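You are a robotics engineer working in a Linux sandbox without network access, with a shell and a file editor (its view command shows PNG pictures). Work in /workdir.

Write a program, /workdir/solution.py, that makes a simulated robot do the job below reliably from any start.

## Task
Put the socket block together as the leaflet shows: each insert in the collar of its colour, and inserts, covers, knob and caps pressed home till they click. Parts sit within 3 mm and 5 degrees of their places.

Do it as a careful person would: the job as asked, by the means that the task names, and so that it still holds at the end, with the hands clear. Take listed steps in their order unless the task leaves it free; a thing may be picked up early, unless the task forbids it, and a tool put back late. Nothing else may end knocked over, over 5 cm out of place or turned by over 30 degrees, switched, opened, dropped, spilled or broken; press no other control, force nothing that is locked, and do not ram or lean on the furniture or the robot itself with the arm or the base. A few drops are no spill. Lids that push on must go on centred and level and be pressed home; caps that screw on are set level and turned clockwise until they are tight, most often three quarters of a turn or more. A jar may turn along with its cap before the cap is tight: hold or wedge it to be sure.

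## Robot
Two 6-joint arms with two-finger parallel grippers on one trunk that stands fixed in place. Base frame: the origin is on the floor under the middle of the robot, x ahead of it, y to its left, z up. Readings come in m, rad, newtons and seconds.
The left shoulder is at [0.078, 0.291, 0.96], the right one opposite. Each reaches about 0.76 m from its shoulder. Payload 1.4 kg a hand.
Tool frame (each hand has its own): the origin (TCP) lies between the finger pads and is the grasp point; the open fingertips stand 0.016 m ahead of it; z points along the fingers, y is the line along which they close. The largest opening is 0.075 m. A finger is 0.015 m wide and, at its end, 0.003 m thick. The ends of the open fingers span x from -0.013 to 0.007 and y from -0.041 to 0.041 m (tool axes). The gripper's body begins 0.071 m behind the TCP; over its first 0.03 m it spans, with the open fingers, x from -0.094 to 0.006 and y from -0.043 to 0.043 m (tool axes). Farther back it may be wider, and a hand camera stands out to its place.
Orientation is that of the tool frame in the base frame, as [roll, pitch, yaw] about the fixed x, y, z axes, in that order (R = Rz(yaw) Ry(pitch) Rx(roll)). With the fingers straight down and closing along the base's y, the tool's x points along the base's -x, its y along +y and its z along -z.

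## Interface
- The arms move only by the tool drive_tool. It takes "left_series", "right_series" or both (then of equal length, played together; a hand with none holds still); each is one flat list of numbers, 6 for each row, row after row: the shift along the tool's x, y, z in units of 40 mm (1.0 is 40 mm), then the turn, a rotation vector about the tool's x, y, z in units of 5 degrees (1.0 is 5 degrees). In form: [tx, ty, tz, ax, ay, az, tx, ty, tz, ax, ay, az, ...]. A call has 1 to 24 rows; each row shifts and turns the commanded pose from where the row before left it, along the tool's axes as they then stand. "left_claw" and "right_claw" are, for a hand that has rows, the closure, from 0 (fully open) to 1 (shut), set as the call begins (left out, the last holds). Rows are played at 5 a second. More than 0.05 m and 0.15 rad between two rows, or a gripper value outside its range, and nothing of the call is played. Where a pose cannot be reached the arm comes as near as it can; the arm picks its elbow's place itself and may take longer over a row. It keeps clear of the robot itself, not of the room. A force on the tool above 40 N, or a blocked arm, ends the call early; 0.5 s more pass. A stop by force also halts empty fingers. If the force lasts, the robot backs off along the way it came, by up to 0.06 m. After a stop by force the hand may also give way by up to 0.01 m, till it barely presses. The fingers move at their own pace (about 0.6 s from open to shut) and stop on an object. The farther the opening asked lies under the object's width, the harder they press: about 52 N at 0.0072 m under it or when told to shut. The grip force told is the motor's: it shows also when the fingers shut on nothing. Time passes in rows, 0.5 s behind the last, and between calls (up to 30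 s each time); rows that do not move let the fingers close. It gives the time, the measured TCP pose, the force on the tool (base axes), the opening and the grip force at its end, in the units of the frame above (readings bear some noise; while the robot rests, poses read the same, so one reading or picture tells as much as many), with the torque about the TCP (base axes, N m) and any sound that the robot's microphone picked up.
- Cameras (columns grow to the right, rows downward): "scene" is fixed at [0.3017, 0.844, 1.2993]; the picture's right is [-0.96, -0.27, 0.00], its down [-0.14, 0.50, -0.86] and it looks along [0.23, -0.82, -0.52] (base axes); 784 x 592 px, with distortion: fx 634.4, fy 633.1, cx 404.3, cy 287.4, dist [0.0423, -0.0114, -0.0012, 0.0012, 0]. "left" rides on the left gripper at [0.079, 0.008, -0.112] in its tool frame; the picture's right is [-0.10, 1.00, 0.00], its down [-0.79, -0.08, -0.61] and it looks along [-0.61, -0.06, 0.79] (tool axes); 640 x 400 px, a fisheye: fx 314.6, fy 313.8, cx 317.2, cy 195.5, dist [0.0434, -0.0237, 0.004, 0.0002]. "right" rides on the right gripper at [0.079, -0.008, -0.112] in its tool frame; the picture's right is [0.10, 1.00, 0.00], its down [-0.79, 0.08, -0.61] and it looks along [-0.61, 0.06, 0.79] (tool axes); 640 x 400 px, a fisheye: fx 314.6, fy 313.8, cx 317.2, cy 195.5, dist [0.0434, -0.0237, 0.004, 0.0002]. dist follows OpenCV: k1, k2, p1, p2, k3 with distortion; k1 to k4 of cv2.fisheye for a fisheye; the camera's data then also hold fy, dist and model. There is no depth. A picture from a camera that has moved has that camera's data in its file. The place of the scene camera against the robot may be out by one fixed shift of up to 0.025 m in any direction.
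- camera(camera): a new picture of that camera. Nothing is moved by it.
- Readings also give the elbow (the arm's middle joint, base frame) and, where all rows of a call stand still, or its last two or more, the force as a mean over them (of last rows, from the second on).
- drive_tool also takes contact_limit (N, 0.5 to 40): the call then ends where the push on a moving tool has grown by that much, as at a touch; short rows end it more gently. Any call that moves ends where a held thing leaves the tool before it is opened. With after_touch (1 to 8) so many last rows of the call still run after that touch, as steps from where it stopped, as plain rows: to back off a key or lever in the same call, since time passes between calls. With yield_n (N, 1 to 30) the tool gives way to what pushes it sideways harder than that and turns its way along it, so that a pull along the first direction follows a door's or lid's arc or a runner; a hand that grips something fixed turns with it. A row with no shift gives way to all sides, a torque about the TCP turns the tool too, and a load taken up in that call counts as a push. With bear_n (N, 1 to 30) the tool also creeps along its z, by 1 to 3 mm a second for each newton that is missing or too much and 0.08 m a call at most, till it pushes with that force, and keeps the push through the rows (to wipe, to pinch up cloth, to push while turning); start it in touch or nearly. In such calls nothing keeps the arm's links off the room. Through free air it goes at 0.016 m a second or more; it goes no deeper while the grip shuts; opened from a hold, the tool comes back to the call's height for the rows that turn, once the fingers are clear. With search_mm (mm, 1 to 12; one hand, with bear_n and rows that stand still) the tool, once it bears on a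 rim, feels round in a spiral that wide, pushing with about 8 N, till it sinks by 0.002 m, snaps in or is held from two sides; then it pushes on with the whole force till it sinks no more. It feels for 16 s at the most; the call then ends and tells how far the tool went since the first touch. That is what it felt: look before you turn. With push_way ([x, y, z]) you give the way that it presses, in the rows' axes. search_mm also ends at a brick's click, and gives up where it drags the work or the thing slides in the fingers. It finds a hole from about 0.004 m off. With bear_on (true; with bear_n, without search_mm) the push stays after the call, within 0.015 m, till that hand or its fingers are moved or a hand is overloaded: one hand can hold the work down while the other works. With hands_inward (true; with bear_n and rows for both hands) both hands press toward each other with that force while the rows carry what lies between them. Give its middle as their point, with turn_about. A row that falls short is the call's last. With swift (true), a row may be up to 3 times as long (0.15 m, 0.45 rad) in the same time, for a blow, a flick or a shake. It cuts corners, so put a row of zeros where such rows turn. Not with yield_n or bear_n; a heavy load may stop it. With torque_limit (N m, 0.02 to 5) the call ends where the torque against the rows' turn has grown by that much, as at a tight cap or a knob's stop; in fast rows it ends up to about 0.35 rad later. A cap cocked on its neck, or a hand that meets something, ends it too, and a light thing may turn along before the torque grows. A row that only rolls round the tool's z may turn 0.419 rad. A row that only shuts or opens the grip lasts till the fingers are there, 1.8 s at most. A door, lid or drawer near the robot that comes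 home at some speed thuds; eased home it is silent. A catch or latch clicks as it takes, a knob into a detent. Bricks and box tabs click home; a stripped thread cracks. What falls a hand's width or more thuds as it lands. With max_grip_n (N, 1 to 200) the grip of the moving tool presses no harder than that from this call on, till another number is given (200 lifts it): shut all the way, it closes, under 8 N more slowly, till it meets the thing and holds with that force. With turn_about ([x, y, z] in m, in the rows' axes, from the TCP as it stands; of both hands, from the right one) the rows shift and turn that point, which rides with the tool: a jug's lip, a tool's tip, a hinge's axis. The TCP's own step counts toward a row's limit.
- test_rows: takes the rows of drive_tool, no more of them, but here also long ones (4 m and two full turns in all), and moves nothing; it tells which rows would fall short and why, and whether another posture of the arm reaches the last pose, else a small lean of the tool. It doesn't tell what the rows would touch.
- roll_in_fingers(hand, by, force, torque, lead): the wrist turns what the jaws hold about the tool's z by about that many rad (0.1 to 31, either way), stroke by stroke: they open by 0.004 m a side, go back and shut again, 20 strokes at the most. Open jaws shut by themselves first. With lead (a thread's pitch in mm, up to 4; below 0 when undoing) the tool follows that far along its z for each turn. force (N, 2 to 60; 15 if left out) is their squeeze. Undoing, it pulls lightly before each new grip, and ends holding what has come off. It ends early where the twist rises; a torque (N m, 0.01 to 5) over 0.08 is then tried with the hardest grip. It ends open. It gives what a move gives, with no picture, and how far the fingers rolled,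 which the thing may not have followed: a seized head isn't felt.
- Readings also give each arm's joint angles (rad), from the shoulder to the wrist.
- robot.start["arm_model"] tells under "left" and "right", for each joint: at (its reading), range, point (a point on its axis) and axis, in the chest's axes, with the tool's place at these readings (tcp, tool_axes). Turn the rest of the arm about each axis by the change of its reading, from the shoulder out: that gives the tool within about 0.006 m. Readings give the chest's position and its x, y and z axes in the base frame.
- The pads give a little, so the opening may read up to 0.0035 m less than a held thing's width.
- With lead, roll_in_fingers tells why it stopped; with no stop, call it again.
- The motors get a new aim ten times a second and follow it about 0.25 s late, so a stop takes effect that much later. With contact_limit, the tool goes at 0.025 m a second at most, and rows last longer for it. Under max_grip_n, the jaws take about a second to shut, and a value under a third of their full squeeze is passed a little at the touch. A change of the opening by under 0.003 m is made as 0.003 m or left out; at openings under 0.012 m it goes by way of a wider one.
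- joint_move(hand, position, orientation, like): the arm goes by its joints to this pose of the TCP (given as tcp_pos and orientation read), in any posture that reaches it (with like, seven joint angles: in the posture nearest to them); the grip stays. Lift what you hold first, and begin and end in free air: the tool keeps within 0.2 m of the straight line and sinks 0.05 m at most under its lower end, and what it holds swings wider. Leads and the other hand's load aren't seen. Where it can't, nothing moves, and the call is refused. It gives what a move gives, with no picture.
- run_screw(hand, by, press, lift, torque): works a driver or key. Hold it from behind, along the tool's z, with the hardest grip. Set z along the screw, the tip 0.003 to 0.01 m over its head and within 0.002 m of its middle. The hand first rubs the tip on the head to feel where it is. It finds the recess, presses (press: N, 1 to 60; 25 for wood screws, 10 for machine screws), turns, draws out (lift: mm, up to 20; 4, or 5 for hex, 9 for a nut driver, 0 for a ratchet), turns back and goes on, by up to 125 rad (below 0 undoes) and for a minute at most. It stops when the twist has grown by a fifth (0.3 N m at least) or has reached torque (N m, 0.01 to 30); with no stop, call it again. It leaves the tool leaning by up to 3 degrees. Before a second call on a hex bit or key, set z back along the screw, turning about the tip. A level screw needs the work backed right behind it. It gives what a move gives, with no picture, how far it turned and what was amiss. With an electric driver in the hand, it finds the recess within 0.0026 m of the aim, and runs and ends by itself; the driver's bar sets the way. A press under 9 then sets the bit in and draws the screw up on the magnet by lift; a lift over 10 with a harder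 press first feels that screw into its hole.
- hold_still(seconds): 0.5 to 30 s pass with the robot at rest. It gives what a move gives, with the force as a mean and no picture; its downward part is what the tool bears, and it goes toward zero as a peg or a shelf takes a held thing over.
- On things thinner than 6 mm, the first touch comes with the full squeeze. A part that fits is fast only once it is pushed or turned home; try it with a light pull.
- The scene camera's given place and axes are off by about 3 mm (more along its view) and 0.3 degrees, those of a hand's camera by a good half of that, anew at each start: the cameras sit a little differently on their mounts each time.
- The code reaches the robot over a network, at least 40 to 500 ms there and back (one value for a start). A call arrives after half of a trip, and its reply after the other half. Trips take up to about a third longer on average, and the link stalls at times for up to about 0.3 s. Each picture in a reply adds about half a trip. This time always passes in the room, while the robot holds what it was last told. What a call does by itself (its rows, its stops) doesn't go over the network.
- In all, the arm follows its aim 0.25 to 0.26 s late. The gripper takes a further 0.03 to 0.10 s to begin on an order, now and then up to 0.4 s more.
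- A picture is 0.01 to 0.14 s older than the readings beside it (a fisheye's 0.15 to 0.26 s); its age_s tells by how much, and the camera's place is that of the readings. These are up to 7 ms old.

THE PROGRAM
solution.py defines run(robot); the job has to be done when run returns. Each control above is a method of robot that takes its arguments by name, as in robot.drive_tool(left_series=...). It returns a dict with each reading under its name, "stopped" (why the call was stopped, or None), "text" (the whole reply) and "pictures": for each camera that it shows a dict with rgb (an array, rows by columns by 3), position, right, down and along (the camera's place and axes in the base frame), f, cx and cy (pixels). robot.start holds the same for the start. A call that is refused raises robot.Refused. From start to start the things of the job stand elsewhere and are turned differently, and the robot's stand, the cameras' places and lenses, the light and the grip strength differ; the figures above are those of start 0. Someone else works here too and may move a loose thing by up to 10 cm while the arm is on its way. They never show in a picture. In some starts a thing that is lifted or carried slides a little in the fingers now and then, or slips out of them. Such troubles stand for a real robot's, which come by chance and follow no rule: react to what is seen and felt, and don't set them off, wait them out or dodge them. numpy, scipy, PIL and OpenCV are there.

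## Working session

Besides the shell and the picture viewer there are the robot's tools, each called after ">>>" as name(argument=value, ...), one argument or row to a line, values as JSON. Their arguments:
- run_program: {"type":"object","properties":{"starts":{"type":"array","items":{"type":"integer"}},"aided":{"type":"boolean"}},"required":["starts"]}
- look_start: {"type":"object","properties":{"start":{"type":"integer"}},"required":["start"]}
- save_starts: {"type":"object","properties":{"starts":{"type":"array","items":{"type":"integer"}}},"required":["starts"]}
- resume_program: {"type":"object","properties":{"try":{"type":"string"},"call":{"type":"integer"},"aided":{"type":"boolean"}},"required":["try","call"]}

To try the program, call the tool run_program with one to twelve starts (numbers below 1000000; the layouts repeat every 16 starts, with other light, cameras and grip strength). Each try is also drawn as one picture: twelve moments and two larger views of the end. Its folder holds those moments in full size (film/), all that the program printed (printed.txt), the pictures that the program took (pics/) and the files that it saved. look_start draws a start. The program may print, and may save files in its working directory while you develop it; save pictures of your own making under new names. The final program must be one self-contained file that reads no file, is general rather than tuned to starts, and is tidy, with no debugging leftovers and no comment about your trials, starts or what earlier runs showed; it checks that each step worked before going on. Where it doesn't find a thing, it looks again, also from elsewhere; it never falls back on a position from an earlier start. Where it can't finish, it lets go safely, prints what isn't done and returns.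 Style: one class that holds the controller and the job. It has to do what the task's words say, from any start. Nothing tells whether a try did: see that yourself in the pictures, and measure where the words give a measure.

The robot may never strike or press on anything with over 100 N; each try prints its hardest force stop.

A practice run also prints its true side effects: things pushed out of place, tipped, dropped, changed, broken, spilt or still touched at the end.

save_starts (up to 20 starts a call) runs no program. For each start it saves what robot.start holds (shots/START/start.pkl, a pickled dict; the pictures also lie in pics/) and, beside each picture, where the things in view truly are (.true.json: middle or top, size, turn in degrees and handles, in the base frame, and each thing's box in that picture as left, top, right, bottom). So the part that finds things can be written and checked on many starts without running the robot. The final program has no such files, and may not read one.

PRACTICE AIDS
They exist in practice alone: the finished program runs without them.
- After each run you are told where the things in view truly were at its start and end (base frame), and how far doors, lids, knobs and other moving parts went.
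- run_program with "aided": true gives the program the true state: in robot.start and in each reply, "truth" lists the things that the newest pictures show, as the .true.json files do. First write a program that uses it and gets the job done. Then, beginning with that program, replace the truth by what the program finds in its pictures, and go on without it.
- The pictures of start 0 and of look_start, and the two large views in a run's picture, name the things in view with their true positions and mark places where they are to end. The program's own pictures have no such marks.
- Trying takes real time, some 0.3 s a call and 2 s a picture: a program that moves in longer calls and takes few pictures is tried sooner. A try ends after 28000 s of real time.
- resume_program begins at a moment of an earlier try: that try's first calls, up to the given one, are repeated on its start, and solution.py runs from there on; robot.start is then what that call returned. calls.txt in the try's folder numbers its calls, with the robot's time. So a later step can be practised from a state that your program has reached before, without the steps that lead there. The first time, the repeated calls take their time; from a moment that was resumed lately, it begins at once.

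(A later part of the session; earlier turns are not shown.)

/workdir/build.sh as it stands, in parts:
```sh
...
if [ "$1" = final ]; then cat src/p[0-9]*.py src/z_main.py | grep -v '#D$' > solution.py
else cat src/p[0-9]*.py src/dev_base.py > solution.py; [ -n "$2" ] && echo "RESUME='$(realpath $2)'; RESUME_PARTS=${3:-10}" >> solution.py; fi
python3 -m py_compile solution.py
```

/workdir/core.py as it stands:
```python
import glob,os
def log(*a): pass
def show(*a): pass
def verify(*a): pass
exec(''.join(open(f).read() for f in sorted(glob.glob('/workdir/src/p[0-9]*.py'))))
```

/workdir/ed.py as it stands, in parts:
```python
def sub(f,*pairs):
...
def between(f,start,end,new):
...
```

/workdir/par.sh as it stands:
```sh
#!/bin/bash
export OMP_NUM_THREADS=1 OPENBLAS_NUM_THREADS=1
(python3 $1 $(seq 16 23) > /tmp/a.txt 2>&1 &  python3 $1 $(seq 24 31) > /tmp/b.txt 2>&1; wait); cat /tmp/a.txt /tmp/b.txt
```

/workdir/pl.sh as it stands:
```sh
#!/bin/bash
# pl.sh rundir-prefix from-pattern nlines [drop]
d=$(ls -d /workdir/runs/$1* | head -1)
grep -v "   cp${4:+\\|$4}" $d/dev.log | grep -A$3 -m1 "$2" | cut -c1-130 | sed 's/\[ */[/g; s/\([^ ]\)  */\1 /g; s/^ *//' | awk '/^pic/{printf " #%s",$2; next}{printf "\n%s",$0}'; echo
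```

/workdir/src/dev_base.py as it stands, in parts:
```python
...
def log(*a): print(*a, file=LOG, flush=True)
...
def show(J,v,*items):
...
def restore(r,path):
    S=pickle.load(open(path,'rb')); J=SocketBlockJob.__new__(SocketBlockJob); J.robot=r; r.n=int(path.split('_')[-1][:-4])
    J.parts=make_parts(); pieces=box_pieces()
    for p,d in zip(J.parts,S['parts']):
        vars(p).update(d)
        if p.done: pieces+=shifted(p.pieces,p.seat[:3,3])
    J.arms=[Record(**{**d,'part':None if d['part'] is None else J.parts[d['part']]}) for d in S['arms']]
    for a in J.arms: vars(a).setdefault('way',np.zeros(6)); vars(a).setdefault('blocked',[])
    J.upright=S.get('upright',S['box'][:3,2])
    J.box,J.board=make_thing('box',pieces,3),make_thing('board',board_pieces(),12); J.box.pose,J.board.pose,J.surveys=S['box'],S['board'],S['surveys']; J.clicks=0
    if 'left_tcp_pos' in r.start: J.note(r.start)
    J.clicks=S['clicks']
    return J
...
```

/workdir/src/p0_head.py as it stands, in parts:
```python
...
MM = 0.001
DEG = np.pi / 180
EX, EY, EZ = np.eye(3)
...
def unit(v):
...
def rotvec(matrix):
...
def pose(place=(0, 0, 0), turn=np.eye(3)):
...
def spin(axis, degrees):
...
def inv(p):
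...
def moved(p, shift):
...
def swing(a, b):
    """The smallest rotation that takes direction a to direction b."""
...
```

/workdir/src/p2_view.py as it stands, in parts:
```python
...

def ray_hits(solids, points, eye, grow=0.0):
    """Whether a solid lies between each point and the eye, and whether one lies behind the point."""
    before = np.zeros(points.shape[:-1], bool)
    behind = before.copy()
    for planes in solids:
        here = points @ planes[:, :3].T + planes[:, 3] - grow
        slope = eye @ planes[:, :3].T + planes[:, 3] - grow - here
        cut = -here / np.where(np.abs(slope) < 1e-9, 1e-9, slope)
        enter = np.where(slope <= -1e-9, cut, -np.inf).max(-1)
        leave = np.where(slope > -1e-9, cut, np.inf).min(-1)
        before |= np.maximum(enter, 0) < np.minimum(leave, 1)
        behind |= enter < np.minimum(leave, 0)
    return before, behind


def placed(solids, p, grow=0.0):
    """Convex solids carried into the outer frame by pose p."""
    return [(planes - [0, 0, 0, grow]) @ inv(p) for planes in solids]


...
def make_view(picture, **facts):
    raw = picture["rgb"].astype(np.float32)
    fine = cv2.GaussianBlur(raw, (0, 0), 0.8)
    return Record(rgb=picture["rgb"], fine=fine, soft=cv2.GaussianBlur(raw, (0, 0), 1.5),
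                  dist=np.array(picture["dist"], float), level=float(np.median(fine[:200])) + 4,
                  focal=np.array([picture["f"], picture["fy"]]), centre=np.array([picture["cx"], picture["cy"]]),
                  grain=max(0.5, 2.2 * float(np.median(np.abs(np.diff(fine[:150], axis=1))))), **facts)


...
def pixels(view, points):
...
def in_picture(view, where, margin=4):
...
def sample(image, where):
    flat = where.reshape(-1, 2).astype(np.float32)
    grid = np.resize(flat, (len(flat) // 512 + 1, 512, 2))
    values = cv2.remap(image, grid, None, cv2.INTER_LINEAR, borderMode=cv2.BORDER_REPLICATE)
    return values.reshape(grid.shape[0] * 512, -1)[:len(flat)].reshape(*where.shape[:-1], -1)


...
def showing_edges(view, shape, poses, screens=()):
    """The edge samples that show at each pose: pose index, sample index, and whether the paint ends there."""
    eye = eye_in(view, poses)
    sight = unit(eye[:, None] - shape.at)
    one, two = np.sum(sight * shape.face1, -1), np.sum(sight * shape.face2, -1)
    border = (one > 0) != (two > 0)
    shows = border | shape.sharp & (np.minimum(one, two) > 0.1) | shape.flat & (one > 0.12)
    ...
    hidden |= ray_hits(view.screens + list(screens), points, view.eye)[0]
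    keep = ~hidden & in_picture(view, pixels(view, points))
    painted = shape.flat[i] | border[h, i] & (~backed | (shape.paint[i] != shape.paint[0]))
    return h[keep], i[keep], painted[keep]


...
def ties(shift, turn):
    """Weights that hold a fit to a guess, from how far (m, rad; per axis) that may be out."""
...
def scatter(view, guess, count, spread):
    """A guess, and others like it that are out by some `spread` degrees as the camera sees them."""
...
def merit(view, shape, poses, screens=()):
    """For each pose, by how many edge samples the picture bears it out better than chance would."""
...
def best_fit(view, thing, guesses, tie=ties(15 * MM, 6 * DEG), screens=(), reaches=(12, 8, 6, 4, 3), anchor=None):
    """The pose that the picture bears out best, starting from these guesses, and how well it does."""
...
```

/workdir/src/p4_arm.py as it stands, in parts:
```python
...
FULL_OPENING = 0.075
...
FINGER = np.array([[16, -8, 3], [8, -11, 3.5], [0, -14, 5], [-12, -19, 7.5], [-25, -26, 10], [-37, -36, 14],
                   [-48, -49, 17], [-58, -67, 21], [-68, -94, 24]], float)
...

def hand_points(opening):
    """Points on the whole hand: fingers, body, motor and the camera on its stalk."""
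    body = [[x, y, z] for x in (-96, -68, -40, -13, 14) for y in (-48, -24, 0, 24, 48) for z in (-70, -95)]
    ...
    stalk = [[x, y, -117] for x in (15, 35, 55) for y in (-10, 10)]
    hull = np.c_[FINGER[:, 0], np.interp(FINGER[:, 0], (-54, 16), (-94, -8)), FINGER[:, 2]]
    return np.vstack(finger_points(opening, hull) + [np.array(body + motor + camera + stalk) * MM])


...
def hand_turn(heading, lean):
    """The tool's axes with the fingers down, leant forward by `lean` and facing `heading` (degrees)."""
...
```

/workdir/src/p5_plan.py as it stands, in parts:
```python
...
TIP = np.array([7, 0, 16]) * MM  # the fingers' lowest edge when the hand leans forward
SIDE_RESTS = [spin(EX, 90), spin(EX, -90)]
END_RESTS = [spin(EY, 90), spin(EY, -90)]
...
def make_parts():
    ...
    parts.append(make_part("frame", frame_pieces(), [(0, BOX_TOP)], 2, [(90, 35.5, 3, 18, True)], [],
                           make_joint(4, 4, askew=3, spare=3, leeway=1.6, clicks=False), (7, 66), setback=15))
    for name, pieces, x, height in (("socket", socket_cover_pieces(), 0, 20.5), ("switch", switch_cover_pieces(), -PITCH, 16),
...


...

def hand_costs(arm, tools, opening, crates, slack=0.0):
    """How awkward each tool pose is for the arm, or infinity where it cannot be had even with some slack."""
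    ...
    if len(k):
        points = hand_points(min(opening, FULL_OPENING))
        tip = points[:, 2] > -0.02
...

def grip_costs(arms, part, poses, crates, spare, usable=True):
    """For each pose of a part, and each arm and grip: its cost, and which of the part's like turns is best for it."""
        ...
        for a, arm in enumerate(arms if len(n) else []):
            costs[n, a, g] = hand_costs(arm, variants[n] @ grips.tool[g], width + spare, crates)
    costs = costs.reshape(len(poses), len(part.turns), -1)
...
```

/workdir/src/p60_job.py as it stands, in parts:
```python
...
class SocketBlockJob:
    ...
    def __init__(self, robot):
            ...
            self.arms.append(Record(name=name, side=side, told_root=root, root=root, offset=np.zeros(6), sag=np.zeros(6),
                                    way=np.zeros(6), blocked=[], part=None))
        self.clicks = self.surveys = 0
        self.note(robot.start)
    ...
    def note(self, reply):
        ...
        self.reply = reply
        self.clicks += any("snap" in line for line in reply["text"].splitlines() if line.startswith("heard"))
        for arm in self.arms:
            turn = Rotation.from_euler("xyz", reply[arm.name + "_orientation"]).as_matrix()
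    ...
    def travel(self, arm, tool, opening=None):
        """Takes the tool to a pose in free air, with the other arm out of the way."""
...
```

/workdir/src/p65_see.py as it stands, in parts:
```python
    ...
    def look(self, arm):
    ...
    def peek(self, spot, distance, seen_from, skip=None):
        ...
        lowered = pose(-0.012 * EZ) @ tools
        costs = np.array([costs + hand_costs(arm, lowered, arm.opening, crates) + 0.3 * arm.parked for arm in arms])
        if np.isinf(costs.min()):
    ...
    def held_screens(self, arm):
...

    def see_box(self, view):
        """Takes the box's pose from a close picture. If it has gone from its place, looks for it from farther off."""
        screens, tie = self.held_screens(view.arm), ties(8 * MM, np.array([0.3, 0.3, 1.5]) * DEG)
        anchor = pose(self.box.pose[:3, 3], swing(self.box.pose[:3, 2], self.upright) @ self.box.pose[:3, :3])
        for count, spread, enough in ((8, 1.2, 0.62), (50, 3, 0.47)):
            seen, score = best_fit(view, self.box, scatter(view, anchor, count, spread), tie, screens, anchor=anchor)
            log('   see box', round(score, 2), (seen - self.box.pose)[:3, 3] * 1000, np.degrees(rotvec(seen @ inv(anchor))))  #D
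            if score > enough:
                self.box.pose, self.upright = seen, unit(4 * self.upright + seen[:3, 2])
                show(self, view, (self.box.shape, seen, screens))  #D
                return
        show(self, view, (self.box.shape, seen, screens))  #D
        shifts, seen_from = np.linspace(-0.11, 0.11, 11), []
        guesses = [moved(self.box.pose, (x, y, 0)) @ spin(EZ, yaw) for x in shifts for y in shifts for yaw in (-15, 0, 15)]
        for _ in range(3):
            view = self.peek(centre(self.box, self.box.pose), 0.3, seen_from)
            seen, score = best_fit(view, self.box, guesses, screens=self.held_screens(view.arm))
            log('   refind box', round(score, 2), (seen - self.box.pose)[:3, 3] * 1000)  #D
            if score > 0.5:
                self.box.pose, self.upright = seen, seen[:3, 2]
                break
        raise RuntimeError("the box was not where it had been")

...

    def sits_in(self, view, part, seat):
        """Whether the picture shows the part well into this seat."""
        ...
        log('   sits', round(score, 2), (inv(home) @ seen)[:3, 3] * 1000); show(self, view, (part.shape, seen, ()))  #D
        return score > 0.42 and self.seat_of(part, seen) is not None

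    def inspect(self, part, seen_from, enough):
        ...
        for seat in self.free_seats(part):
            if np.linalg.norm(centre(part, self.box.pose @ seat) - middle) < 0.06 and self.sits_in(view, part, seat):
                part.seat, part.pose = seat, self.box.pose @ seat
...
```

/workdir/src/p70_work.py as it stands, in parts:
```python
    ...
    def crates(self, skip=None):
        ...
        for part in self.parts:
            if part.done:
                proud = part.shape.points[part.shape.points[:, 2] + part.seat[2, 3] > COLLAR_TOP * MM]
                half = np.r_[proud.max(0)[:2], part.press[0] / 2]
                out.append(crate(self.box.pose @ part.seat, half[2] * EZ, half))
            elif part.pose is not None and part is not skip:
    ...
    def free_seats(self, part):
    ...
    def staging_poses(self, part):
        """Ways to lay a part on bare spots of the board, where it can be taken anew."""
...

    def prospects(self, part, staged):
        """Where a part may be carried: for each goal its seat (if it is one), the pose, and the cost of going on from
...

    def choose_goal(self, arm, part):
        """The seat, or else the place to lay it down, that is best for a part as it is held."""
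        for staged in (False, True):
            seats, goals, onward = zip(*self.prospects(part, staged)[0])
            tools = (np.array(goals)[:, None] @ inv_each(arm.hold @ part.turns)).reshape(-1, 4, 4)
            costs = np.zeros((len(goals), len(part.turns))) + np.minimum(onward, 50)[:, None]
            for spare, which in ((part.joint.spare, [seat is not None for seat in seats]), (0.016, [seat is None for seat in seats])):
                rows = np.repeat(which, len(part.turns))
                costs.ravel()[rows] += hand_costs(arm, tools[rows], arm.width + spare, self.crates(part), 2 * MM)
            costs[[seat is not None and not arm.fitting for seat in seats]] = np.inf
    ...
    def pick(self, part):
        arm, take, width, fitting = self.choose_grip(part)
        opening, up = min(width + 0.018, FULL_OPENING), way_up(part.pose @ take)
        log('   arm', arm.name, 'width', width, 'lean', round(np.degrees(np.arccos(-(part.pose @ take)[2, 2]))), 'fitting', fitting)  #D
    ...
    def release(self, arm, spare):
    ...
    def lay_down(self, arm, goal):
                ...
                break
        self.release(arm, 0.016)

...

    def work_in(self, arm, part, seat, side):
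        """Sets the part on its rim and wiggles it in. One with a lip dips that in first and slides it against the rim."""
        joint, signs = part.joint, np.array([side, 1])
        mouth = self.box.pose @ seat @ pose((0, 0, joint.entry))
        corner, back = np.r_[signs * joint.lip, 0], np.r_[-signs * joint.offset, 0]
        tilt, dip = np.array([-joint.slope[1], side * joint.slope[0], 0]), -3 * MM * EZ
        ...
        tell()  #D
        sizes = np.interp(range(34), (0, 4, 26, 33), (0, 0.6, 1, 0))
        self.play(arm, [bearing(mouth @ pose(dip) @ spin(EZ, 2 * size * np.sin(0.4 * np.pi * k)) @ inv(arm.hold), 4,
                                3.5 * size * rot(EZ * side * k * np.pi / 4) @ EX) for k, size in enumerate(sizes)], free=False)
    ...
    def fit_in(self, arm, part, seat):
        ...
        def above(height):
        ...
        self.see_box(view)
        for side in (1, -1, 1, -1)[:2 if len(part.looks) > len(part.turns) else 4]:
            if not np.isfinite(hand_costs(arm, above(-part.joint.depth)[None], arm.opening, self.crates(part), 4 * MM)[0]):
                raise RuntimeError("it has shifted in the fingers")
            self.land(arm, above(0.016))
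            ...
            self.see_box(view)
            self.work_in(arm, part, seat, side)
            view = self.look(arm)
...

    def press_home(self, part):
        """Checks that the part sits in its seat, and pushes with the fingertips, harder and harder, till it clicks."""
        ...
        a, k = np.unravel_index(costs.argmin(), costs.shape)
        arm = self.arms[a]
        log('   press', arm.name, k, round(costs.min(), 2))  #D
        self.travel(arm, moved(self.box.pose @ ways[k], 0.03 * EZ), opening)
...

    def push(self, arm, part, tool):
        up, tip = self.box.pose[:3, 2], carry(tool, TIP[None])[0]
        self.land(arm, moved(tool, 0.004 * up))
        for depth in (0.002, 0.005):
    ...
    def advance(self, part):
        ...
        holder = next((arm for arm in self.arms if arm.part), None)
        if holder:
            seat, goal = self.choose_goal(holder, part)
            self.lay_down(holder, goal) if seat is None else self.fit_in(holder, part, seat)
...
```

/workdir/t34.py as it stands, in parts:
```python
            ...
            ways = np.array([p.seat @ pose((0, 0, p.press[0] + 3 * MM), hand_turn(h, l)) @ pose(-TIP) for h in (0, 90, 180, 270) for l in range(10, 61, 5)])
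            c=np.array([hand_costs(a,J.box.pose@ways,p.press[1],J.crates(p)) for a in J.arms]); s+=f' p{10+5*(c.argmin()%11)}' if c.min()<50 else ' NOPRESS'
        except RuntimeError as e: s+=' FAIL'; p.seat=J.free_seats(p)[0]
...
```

```bash
cd /workdir && ./pl.sh 032_start11 "PART switch cover" 30 'land' | cut -c1-110; python3 rel.py 032_start11 "switch cover" 28 260 | tail -14; grep -h "heard" runs/032*/dev.log | sed 's/.*heard: //' | cut -c1-30 | sort | uniq -c
```

```text
PART switch cover 234 #236
inspect 0.44 [-3.9 5.5 -3.2] tilt 18
truth [-2.4 3.2 -2.1] tilt 18 16 yaw -1
plan switch cover 0.08 0.09 3.38
arm left width 0.056 lean 2 fitting True
see part 0.13 [3.3 -8.7 -2.9] 3.9
see part 0.19 [-12.7 -5.0 -8.5] 7.5 #239
TROUBLE it was not where it had been 239 #241
inspect 0.21 [9.1 21.6 22.4] tilt 94
truth [36.9 -30.3 31.2] tilt 94 0 yaw 30
found [('switch cover', np.float64(0.53))] #248
inspect 0.42 [-1.1 1.9 0.7] tilt 2
truth [-2.1 0.7 1.7] tilt 2 0 yaw 0
plan switch cover 0.08 0.08 3.21
arm right width 0.056 lean 8 fitting True
see part 0.61 [-0.1 -1.3 2.1] 1.1 #250
truth [-2.1 -0.1 3.4] tilt 3 0 yaw 0
see part 0.58 [-0.2 0.3 -0.7] 0.5
see part 0.58 [-0.2 0.3 -0.7] 0.5 #252
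truth [-2.3 0.2 2.7] tilt 3 0 yaw 0
closed 55.1 56.0
see held 0.59 [-0.9 0.1 -0.4] [-0.0 -0.5 0.1] #256
truth [-2.2 -0.5 3.4] tilt 2 0 yaw -1
goal stage 3.15 [391.2 -118.9 752.0]
212 [-124.1 -284.9  -18. ] yaw 5.0 tilt 16 6
220 [-124.1 -284.9  -18. ] yaw 5.0 tilt 16 7
225 [-124.1 -284.9  -18. ] yaw 5.0 tilt 16 6
236 [-119.1 -287.   -18. ] yaw 6.0 tilt 16 6
239 [-173.1 -315.2  -27. ] yaw -18.0 tilt 0 6
241 [-173.1 -315.2  -27. ] yaw -18.0 tilt 0 6
243 [-173.1 -315.2  -27. ] yaw -18.0 tilt 0 6
246 [-173.1 -315.2  -27. ] yaw -18.0 tilt 0 6
248 [-173.1 -315.2  -27. ] yaw -18.0 tilt 0 6
250 [-173.1 -315.2  -27. ] yaw -18.0 tilt 0 6
252 [-173.1 -315.2  -27. ] yaw -18.0 tilt 0 6
256 [-173.1 -316.2   16. ] yaw -18.0 tilt 0 6
258 [  33.5 -215.3   14. ] yaw -2.0 tilt 2 6
[{'name': 'wall box', 'centre': [0.608, -0.079, 0.775], 'size': [0.32, 0.104, 0.051], 'yaw': -88.0, 'tilt': 6, 'foot_top_z': [0.743, 0.807]}]
      1 pop, pop']
      1 snap', 'stopped in row 10 (rig
     29 snap']
      2 snap, snap']
```

```bash
cd /workdir && grep -n "heard\|PART" runs/032_start1/dev.log | cut -c1-80; grep -l "pop" runs/*/dev.log; sed -n 218,228p runs/032_start1/calls.txt | cut -c1-200; for p in "socket insert" "timer insert" "switch insert"; do python3 rel.py 032_start1 "$p" 215 260 | head -8; done; python3 pv.py 032_start1 222 227
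```

```text
4:PART socket insert 28
56:   call 73 ['heard: snap']
59:PART switch insert 75
107:   call 109 ['heard: snap']
110:PART timer insert 111
158:   call 146 ['heard: snap']
161:PART frame 148
285:   call 224 ['heard: pop, pop']
295:PART socket cover 227
344:   call 261 ['heard: snap, snap']
347:PART switch cover 263
395:   call 297 ['heard: snap, snap']
398:PART timer cover 299
561:   call 405 ['heard: snap']
564:PART knob 407
628:   call 445 ['heard: snap']
631:PART cap 447
679:   call 476 ['heard: snap']
682:PART cap 478
729:   call 507 ['heard: snap']
runs/012_start12/dev.log
runs/032_start1/dev.log
218 455.1 s drive_tool
219 456.2 s drive_tool
220 461.7 s drive_tool
221 464.3 s drive_tool
222 464.5 s camera
223 466.1 s drive_tool
224 467.5 s drive_tool
225 469.4 s drive_tool
226 471.5 s drive_tool
227 471.6 s camera
228 478.5 s drive_tool
215 [ 0.  0. 16.] yaw 0.0 tilt 0 0
217 [ 0.  0. 16.] yaw 0.0 tilt 0 0
222 [ 0.  0. 16.] yaw 0.0 tilt 0 0
227 [ 0.  0. 17.] yaw 0.0 tilt 0 0
229 [ 0.  0. 17.] yaw 0.0 tilt 0 0
231 [ 0.  0. 17.] yaw 0.0 tilt 0 0
233 [ 0.  0. 17.] yaw 0.0 tilt 0 0
237 [ 0.  0. 17.] yaw 0.0 tilt 0 0
215 [71.  -0.2 16. ] yaw -1.0 tilt 0 0
217 [71.  -0.2 16. ] yaw -1.0 tilt 0 0
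222 [71.  -0.2 16. ] yaw -1.0 tilt 0 0
227 [71.  -0.2 16. ] yaw -1.0 tilt 0 0
229 [71.  -0.2 16. ] yaw -1.0 tilt 0 0
231 [71.  -0.2 16. ] yaw -1.0 tilt 0 0
233 [71.  -0.2 16. ] yaw -1.0 tilt 0 0
237 [71.  -0.2 16. ] yaw -1.0 tilt 0 0
215 [-71.    0.2  16. ] yaw 0.0 tilt 0 0
217 [-71.    0.2  16. ] yaw 0.0 tilt 0 0
222 [-71.    0.2  16. ] yaw 0.0 tilt 0 0
227 [-71.    1.2  17. ] yaw 0.0 tilt 0 0
229 [-71.    1.2  17. ] yaw 0.0 tilt 0 0
231 [-71.    1.2  17. ] yaw 0.0 tilt 0 0
233 [-71.    1.2  17. ] yaw 0.0 tilt 0 0
237 [-71.    1.2  17. ] yaw 0.0 tilt 0 0
```

```bash
cd /workdir && cp -r src /tmp/src_bak3 && cat ed.py && cat > /tmp/e.py <<'E'
from ed import *
between('src/p2_view.py','def ray_hits','def placed','''def ray_hits(solids, points, eye, grow=0.0):
    """Whether a solid lies between each point and the eye, and whether one lies behind the point."""
    starts, runs = (p.reshape(-1, 3).T.astype(np.float32) for p in (points, eye - points))
    before, behind = np.zeros((2, starts.shape[1]), bool)
    for planes in solids:
        planes = planes.astype(np.float32)
        slope = planes[:, :3] @ runs
        slope[np.abs(slope) < 1e-9] = 1e-9
        cut = (np.float32(grow) - planes[:, 3:] - planes[:, :3] @ starts) / slope
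        far = np.copysign(np.float32(1e9), slope)
        enter, leave = np.minimum(cut, -far).max(0), np.maximum(cut, -far).min(0)
        before |= np.maximum(enter, 0) < np.minimum(leave, 1)
        behind |= enter < np.minimum(leave, 0)
    return before.reshape(points.shape[:-1]), behind.reshape(points.shape[:-1])


''')
sub('src/p2_view.py','''    return Record(rgb=picture["rgb"], fine=fine, soft=cv2.GaussianBlur(raw, (0, 0), 1.5),
''','''    return Record(rgb=picture["rgb"], fine=fine, soft=cv2.GaussianBlur(raw, (0, 0), 1.5),
                  burnt=cv2.erode((fine.min(-1) > 244).astype(np.float32), np.ones((5, 5))),
''')
sub('src/p2_view.py','''    keep = ~hidden & in_picture(view, pixels(view, points))
''','''    where = pixels(view, points)
    keep = ~hidden & in_picture(view, where) & (sample(view.burnt, where)[:, 0] < 0.5)
''')
sub('src/p2_view.py','''    return values.reshape(grid.shape[0] * 512, -1)[:len(flat)].reshape(*where.shape[:-1], -1)
''','''    values = values.reshape(grid.shape[0] * 512, -1)
    return values[:len(flat)].reshape(*where.shape[:-1], values.shape[1])
''')
E
PYTHONPATH=. python3 /tmp/e.py; export OMP_NUM_THREADS=1 OPENBLAS_NUM_THREADS=1; python3 -m cProfile -s tottime t27.py 25 2>&1 | head -16
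```

```text
def sub(f,*pairs):
    f='/workdir/src/'+f; s=open(f).read()
    for a,b in zip(pairs[::2],pairs[1::2]):
        assert a in s,(f,a); s=s.replace(a,b)
    open(f,'w').write(s)
def between(f,start,end,new):
    f='/workdir/src/'+f; s=open(f).read(); i=s.index(start); j=s.index(end,i) if end else len(s)
    open(f,'w').write(s[:i]+new+s[j:])
25 0.45 0.63 0.70 0.73 0.83 0.67 0.47 0.72 0.57 0.54 46
         2424232 function calls (2407903 primitive calls) in 49.038 seconds

   Ordered by: internal time

   ncalls  tottime  percall  cumtime  percall filename:lineno(function)
    72489   12.516    0.000   12.516    0.000 {method 'reduce' of 'numpy.ufunc' objects}
     2395   10.185    0.004   19.880    0.008 <string>:259(ray_hits)
      862    5.034    0.006   14.859    0.017 <string>:347(match_edges)
      194    2.521    0.013   32.374    0.167 <string>:389(fit)
     2222    2.114    0.001    2.114    0.001 {remap}
     6982    1.694    0.000    1.694    0.000 {built-in method numpy._core._multiarray_umath.c_einsum}
     3836    1.461    0.000    1.653    0.000 <string>:304(pixels)
     2216    1.388    0.001    3.704    0.002 <string>:362(<genexpr>)
      862    1.118    0.001   20.574    0.024 <string>:331(showing_edges)
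     3832    1.015    0.000    1.647    0.000 <string>:323(turned)Traceback (most recent call last):
  File "/tmp/e.py", line 2, in <module>
    between('src/p2_view.py','def ray_hits','def placed','''def ray_hits(solids, points, eye, grow=0.0):
    ~~~~~~~^^^^^^^^^^^^^^^^^^^^^^^^^^^^^^^^^^^^^^^^^^^^^^^^^^^^^^^^^^^^^^^^^^^^^^^^^^^^^^^^^^^^^^^^^^^^^
        """Whether a solid lies between each point and the eye, and whether one lies behind the point."""
        ^^^^^^^^^^^^^^^^^^^^^^^^^^^^^^^^^^^^^^^^^^^^^^^^^^^^^^^^^^^^^^^^^^^^^^^^^^^^^^^^^^^^^^^^^^^^^^^^^
    ...<13 lines>...
    
    
    ''')
    ^^^^
  File "/workdir/ed.py", line 7, in between
    f='/workdir/src/'+f; s=open(f).read(); i=s.index(start); j=s.index(end,i) if end else len(s)
                           ~~~~^^^
FileNotFoundError: [Errno 2] No such file or directory: '/workdir/src/src/p2_view.py'
```

```bash
cd /workdir && sed -i "s#'src/p#'p#" /tmp/e.py && PYTHONPATH=. python3 /tmp/e.py; export OMP_NUM_THREADS=1 OPENBLAS_NUM_THREADS=1; python3 -m cProfile -s tottime t27.py 25 2>&1 | head -16
```

```text
25 0.45 0.63 0.70 0.73 0.83 0.67 0.47 0.72 0.58 0.54 31
         2430876 function calls (2414547 primitive calls) in 35.584 seconds

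   Ordered by: internal time

   ncalls  tottime  percall  cumtime  percall filename:lineno(function)
      862    5.161    0.006   14.969    0.017 <string>:351(match_edges)
     2395    4.129    0.002    4.703    0.002 <string>:259(ray_hits)
    72517    3.768    0.000    3.768    0.000 {method 'reduce' of 'numpy.ufunc' objects}
      194    2.597    0.013   22.392    0.115 <string>:393(fit)
     3084    2.242    0.001    2.242    0.001 {remap}
     6982    1.662    0.000    1.662    0.000 {built-in method numpy._core._multiarray_umath.c_einsum}
     3836    1.530    0.000    1.735    0.000 <string>:306(pixels)
     2216    1.388    0.001    3.703    0.002 <string>:366(<genexpr>)
      862    1.148    0.001    7.533    0.009 <string>:334(showing_edges)
     3832    0.997    0.000    1.614    0.000 <string>:326(turned)
```

```bash
cd /workdir && cat > /tmp/e.py <<'E'
from ed import *
sub('p4_arm.py','''def hand_points(opening):
    """Points on the whole hand: fingers, body, motor and the camera on its stalk."""''','''def hand_points(opening, spare=0.0):
    """Points on the whole hand: body, motor, the camera on its stalk, and the fingers as they open by `spare` more."""''',
'''    hull = np.c_[FINGER[:, 0], np.interp(FINGER[:, 0], (-54, 16), (-94, -8)), FINGER[:, 2]]
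''','''    spread = np.clip(FULL_OPENING - opening, 0, spare) / 2 / MM
    hull = np.c_[FINGER[:, 0], np.interp(FINGER[:, 0], (-54, 16), (-94, -8)), FINGER[:, 2] + spread]
''')
sub('p5_plan.py','def hand_costs(arm, tools, opening, crates, slack=0.0):','def hand_costs(arm, tools, crates, opening, spare=0.0, slack=0.0):',
'hand_points(min(opening, FULL_OPENING))','hand_points(opening, spare)',
'def grip_costs(arms, part, poses, crates, spare, usable=True):','def grip_costs(arms, part, poses, crates, spare, slack, usable=True):',
'hand_costs(arm, variants[n] @ grips.tool[g], width + spare, crates)','hand_costs(arm, variants[n] @ grips.tool[g], crates, width, spare, slack)',
'askew=3, spare=3, leeway','askew=3, spare=2.2, leeway')
sub('p60_job.py','self.clicks = self.surveys = 0','self.clicks = self.pops = self.surveys = 0',
'''        self.clicks += any("snap" in line for line in reply["text"].splitlines() if line.startswith("heard"))
''','''        heard = " ".join(line for line in reply["text"].splitlines() if line.startswith("heard"))
        self.clicks, self.pops = self.clicks + heard.count("snap"), self.pops + heard.count("pop")
''')
sub('p65_see.py','hand_costs(arm, lowered, arm.opening, crates)','hand_costs(arm, lowered, crates, arm.opening)')
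between('p65_see.py','    def see_box','        shifts, seen_from','''    def see_box(self, view):
        """Takes the box's pose from a close picture. If it has gone from its place, looks for it from farther off.

        The box is taken to lean as it did before, unless the picture clearly shows that it has rocked.
        """
        screens, tie = self.held_screens(view.arm), ties(8 * MM, np.array([0.3, 0.3, 1.5]) * DEG)
        anchor = pose(self.box.pose[:3, 3], swing(self.box.pose[:3, 2], self.upright) @ self.box.pose[:3, :3])
        seen, score = best_fit(view, self.box, scatter(view, anchor, 8, 1.2), tie, screens, anchor=anchor)
        log('   see box', round(score, 2), (seen - self.box.pose)[:3, 3] * 1000, np.degrees(rotvec(seen @ inv(anchor))))  #D
        if score < 0.62:
            rocked = np.vstack([scatter(view, anchor @ spin(EX, turn), 14, 2.5) for turn in (-5, 0, 5)])
            fits = [(seen, score), best_fit(view, self.box, scatter(view, anchor, 25, 3), tie, screens, anchor=anchor),
                    best_fit(view, self.box, rocked, ties(8 * MM, 3 * DEG), screens)]
            merits = merit(view, self.box.shape, [p for p, _ in fits], screens)
            seen, score = fits[np.argmax(merits * [1, 1, 0.85] - [0, 0, 5])]
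            log('      wide', merits, round(score, 2), (seen - self.box.pose)[:3, 3] * 1000, np.degrees(rotvec(seen @ inv(anchor))))  #D
        show(self, view, (self.box.shape, seen, screens))  #D
        if score > 0.47:
            steady = seen[:3, 2] @ self.upright > np.cos(1.5 * DEG)
            self.box.pose, self.upright = seen, unit(4 * steady * self.upright + seen[:3, 2])
            return
''')
between('p70_work.py','    def prospects','    def choose_goal','''    def prospects(self, part, staged, slack):
        """Where a part may be carried: for each goal its seat (if it is one), the pose, and the cost of going on from
        there; and for each arm and grip the least cost of getting the part into a seat."""
        crates, seats = self.crates(part), self.free_seats(part)
        goals = [self.box.pose @ seat @ pose((0, 0, part.joint.entry - part.joint.depth)) for seat in seats]
        direct = ahead = grip_costs(self.arms, part, goals, crates, part.joint.spare, slack, part.grips.fitting)[0].min(0)
        stages, onward = self.staging_poses(part) if staged else [], []
        if stages:
            put = grip_costs(self.arms, part, stages, crates, WIDE, slack)[0]
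            for _ in range(3):
                onward = (put + ahead).min(1) + 1
                ahead = np.minimum(direct, (put + onward[:, None]).min(0))
        return list(zip(seats + [None] * len(stages), goals + stages, np.r_[np.zeros(len(seats)), onward])), ahead

    def choose_grip(self, part):
        """The arm and grip that begin the best way to a seat, be it straight there or by laying the part down between.
        Where there is none, makes do with less room."""
        for staged, slack, enough in ((False, 0, 1.8), (True, 0, 99), (True, 2 * MM, 99), (True, 4 * MM, 99)):
            take, turns = grip_costs(self.arms, part, [part.pose], self.crates(part), WIDE, slack)
            costs = take[0] + self.prospects(part, staged, slack)[1]
            way = costs.argmin()
            if costs[way] < enough:
                log('plan', part.name, round(take.min(), 2), round(take[0, way], 2), round(costs[way], 2), slack)  #D
                a, g = divmod(way, len(part.grips.tool))
                arm, arm.slack = self.arms[a], slack
                return arm, part.turns[turns[0, way]] @ part.grips.tool[g], part.grips.width[g], part.grips.fitting[g]
        raise RuntimeError("no grip takes it to its place")

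''')
sub('p70_work.py','arm, arm.slack = self.arms[a], slack','''arm = self.arms[a]
                arm.slack = slack''',
'self.prospects(part, staged)[0])','self.prospects(part, staged, arm.slack)[0])',
'(0.016, [seat is None for seat in seats])','(WIDE, [seat is None for seat in seats])',
'hand_costs(arm, tools[rows], arm.width + spare, self.crates(part), 2 * MM)','hand_costs(arm, tools[rows], self.crates(part), arm.width, spare, arm.slack + 2 * MM)',
'min(width + 0.018, FULL_OPENING)','min(width + WIDE + 2 * MM, FULL_OPENING)',
'self.release(arm, 0.016)','self.release(arm, WIDE)',
'''            if not np.isfinite(hand_costs(arm, above(-part.joint.depth)[None], arm.opening, self.crates(part), 4 * MM)[0]):
''','''            if np.isinf(hand_costs(arm, above(-part.joint.depth)[None], self.crates(part), arm.width, 0, arm.slack + 4 * MM)[0]):
''',
'''        for side in (1, -1, 1, -1)[:2 if len(part.looks) > len(part.turns) else 4]:
''','''        for attempt in range(2 if len(part.looks) > len(part.turns) else 4):
''','self.work_in(arm, part, seat, side)','self.work_in(arm, part, seat, attempt)',
'''    def work_in(self, arm, part, seat, side):
        """Sets the part on its rim and wiggles it in. One with a lip dips that in first and slides it against the rim."""
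        joint, signs = part.joint, np.array([side, 1])
        mouth = self.box.pose @ seat @ pose((0, 0, joint.entry))
''','''    def work_in(self, arm, part, seat, attempt):
        """Sets the part on its rim and wiggles it in. One with a lip dips that in first and slides it against the rim.

        Each new attempt comes from the other side, a little askew, and wiggles for longer.
        """
        joint, side, rows = part.joint, (-1) ** attempt, 34 + 14 * min(attempt, 2)
        mouth = self.box.pose @ seat @ pose((0, 0, joint.entry)) @ spin(EZ, side * (0, 1, 1, 0)[attempt])
        signs = np.array([side, 1])
''',
'''        sizes = np.interp(range(34), (0, 4, 26, 33), (0, 0.6, 1, 0))
''','''        sizes = np.interp(range(rows), (0, 4, rows - 8, rows - 1), (0, 0.6, 1 + 0.15 * attempt, 0))
''')
between('p70_work.py','    def press_home','    def push','''    def come_over(self, part, seat):
        """Brings the fingertips that can best press a seated part over it. Gives the arm and its pose on the box."""
        height, opening = part.press
        ways = np.array([seat @ pose((0, 0, height + 3 * MM), hand_turn(heading, lean)) @ pose(-TIP)
                         for heading in (0, 90, 180, 270) for lean in range(10, 61, 5)])
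        for slack in (0, 2 * MM, 5 * MM):
            costs = np.array([hand_costs(arm, self.box.pose @ ways, self.crates(part), opening, 0, slack) + 0.3 * arm.parked
                              for arm in self.arms])
            if np.isfinite(costs.min()):
                a, k = np.unravel_index(costs.argmin(), costs.shape)
                log('   press', self.arms[a].name, k, round(costs.min(), 2))  #D
                self.travel(self.arms[a], moved(self.box.pose @ ways[k], 0.03 * EZ), opening)
                return self.arms[a], ways[k]
        raise RuntimeError("no hand can press it")

    def press_home(self, part):
        """Checks that the part sits in its seat, and presses it till it clicks."""
        seat, part.seat = part.seat, None
        arm, way = self.come_over(part, seat)
        if not self.sits_in(self.look(arm), part, seat, 0.33 if part.joint.clicks else 0.45) and self.clicks == part.clicks:
            raise RuntimeError("it does not sit in its place")
        if part.joint.clicks:
            self.push(arm, part, self.box.pose @ way)
            if self.clicks == part.clicks:
                part.presses += 1
                raise RuntimeError("it did not click")
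        part.seat = seat

    def mend(self):
        """If a catch has been heard to spring, presses the parts that lie open again till as many have clicked."""
        fast = [part for part in self.parts if part.done and part.joint.clicks]
        for k, part in reversed(list(enumerate(fast))):
            if self.pops == 0 or self.clicks - self.pops >= len(fast):
                break
            if not any(other.seat[0, 3] == part.seat[0, 3] and not other.round for other in fast[k + 1:]):
                log('MEND', part.name, self.clicks, self.pops)  #D
                arm, way = self.come_over(part, part.seat)
                self.see_box(self.look(arm))
                part.clicks = self.clicks
                self.push(arm, part, self.box.pose @ way)
        self.clicks, self.pops = len(fast), 0

''')
sub('p70_work.py','''    def push(self, arm, part, tool):
''','''    def push(self, arm, part, tool):
        """Pushes with the fingertips, harder and harder, till the part has clicked."""
''','''        if holder:
            seat, goal''','''        if part.done:
            self.mend()
        elif holder:
            seat, goal''','''            if part.done:
                return
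''','''            if part.done and not self.pops:
                return
''')
sub('p65_see.py','def sits_in(self, view, part, seat):','def sits_in(self, view, part, seat, enough):','return score > 0.42 and self.seat_of','return score > enough and self.seat_of',
'self.sits_in(view, part, seat):','self.sits_in(view, part, seat, 0.42):')
sub('p5_plan.py','SIDE_RESTS = [','WIDE = 0.016  # how much wider than a loose part the fingers open round it\nSIDE_RESTS = [')
sub('dev_base.py','J.clicks=0\n','J.clicks=J.pops=0\n',"vars(a).setdefault('blocked',[])","vars(a).setdefault('blocked',[]); vars(a).setdefault('slack',0)")
sub('p60_job.py','blocked=[], part=None','blocked=[], slack=0.0, part=None')
E
PYTHONPATH=. python3 /tmp/e.py && sed -i 's/hand_costs(a,J.box.pose@ways,p.press\[1\],J.crates(p))/hand_costs(a,J.box.pose@ways,J.crates(p),p.press[1])/' t34.py && ./build.sh dev && grep -n "hand_costs(" src/*.py | cut -c1-170
```

```text
src/p5_plan.py:85:def hand_costs(arm, tools, crates, opening, spare=0.0, slack=0.0):
src/p5_plan.py:113:            costs[n, a, g] = hand_costs(arm, variants[n] @ grips.tool[g], crates, width, spare, slack)
src/p65_see.py:35:        costs = np.array([costs + hand_costs(arm, lowered, crates, arm.opening) + 0.3 * arm.parked for arm in arms])
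src/p70_work.py:82:                costs.ravel()[rows] += hand_costs(arm, tools[rows], self.crates(part), arm.width, spare, arm.slack + 2 * MM)
src/p70_work.py:186:            if np.isinf(hand_costs(arm, above(-part.joint.depth)[None], self.crates(part), arm.width, 0, arm.slack + 4 * MM)[0]):
src/p70_work.py:214:            costs = np.array([hand_costs(arm, self.box.pose @ ways, self.crates(part), opening, 0, slack) + 0.3 * arm.parked
```

```bash
cd /workdir && time ./par.sh t34.py
```

```text
16 soert(1) l30>30 p35 | swert(1) l31>30 p30 | tiert(16) r15>20 l35>35 p35 | frame(0) l30>30 p30 | sover(1) l30>30 p35 | swver(0) l25>25 p30 | tiver(1) r19>20 l35>35 p35 | knnob(3) r47>50 p40 | cacap(1) l24>25 p30 | cacap(2) r42>40 p40 19
17 soert(90) r35>55 p45 | swert(1) l36>35 p40 | tiert(1) r51>50 p50 | frame(0) l35>35 p45 | sover(2) l41>40 p45 | swver(1) l36>35 p40 | tiver(11) r42>50 p50 | knnob(3) r42>45 p55 | cacap(1) r46>45 p45 | cacap(2) l41>40 p35 4
18 soert(0) r40>40 p40 | swert(2) l42>40 p45 | tiert(1) l5>5 r35>35 p35 | frame(0) l45>45 p40 | sover(22) l8>15 r35>35 p40 | swver(1) l40>40 p45 | tiver(1) r31>30 p35 | knnob(2) r33>35 p35 | cacap(1) r36>35 p30 | cacap(177) r47>40 l50>40 p35 28
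19 soert(89) r19>20 r30>54 p55 | swert(0) l50>44 p55 | tiert(1) r49>44 p55 | frame(1) l56>49 p55 | sover(1) l4>5 r55>49 p60 | swver(2) l50>44 p55 | tiver(1) r49>44 p55 | knnob(3) r47>44 p55 | cacap(1) l44>41 p50 | cacap(2) r56>50 p55 18
20 soert(89) r34>55 p20 | swert(1) l4>5 p10 | tiert(26) l10>35 p25 | frame(0) l10>10 p15 | sover(0) l30>30 p20 | swver(1) l9>10 p10 | tiver(17) l16>30 l25>25 p25 | knnob(3) r22>25 p30 | cacap(179) r49>40 l50>40 p10 | cacap(2) r26>25 p25 33
21 soert(1) l21>20 p20 | swert(1) l11>10 p15 | tiert(1) l35>35 p30 | frame(0) l15>15 p20 | sover(0) l20>20 p20 | swver(13) l24>35 p15 | tiver(20) l26>35 p30 | knnob(3) l23>25 p30 | cacap(3) r33>35 p35 | cacap(1) r36>35 l5>5 p15 12
22 soert(0) r35>35 p40 | swert(0) l25>25 p30 | tiert(0) r30>30 p30 | frame(0) l35>35 p35 | sover(0) l35>35 p40 | swver(2) l32>30 p30 | tiver(1) r19>20 p30 | knnob(38) r6>35 p35 | cacap(2) r31>30 p25 | cacap(3) l17>15 p20 2
23 soert(16) r38>35 p30 | swert(1) l26>25 p25 | tiert(1) r36>35 p35 | frame(0) l25>25 p30 | sover(15) l10>20 p35 | swver(1) l21>20 p25 | tiver(0) r30>30 p35 | knnob(3) r27>30 p35 | cacap(2) l30>30 p20 | cacap(1) r36>35 p25 2
24 soert(23) r41>35 p40 | swert(1) l41>40 p40 | tiert(1) r31>30 p35 | frame(0) l40>40 p40 | sover(0) r40>40 p40 | swver(1) l35>35 p40 | tiver(14) r16>30 p35 | knnob(3) r32>35 p35 | cacap(0) r35>35 p30 | cacap(1) r46>45 p35 1
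25 soert(2) l32>31 p30 | swert(1) l26>26 p30 | tiert(1) l40>41 p40 | frame(1) l25>26 p30 | sover(1) l31>31 p35 | swver(3) l26>26 p30 | tiver(1) r21>20 l35>36 p40 | knnob(3) l34>35 p40 | cacap(2) r46>45 p45 | cacap(3) r42>40 l30>30 p25 16
26 soert(1) l46>45 p45 | swert(0) l30>30 p35 | tiert(2) r42>40 p45 | frame(0) l35>35 p40 | sover(0) l40>40 p45 | swver(2) l42>40 p35 | tiver(0) r40>40 p45 | knnob(2) r38>40 p45 | cacap(3) l12>15 p25 | cacap(2) r47>45 p40 1
27 soert(0) r45>38 p50 | swert(0) r55>48 p55 | tiert(0) r40>33 p45 | frame(0) l55>48 p50 | sover(1) r44>38 p50 | swver(19) l3>20 r50>43 p55 | tiver(0) r45>38 p45 | knnob(1) r44>38 p50 | cacap(8) r43>39 p45 | cacap(5) r5>0 l45>39 p50 15
28 soert(0) r20>20 p25 | swert(1) l16>15 p20 | tiert(0) r15>15 p15 | frame(0) l20>20 p20 | sover(16) l20>35 r20>20 p25 | swver(1) l24>25 p20 | tiver(17) r6>15 p15 | knnob(1) r4>5 p15 | cacap(3) r11>10 p10 | cacap(1) l34>35 p15 17
29 soert(1) r35>35 p40 | swert(1) l31>30 p35 | tiert(28) r2>30 p30 | frame(1) l35>35 p35 | sover(1) r31>30 p40 | swver(1) l41>40 p35 | tiver(1) r26>25 p30 | knnob(3) r22>25 p30 | cacap(4) r12>15 p25 | cacap(90) r1>0 l50>40 p25 15
30 soert(1) r34>35 l25>25 p30 | swert(1) l26>25 p25 | tiert(1) l30>30 p35 | frame(0) l25>25 p30 | sover(0) l25>25 p30 | swver(0) l25>25 p25 | tiver(0) l35>35 p35 | knnob(2) l29>30 p35 | cacap(2) l35>35 p25 | cacap(4) r37>35 p35 7
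31 soert(0) r50>50 p35 | swert(1) l30>30 p30 | tiert(1) l41>40 p45 | frame(1) l30>30 p35 | sover(1) l36>35 p35 | swver(19) l26>25 p30 | tiver(1) l34>35 p45 | knnob(178) r51>40 l50>40 p45 | cacap(177) r43>40 r40>50 l35>55 p30 | cacap(2) r41>40 p40 37
real	2m15.192s
user	4m9.335s
sys	0m8.985s
```

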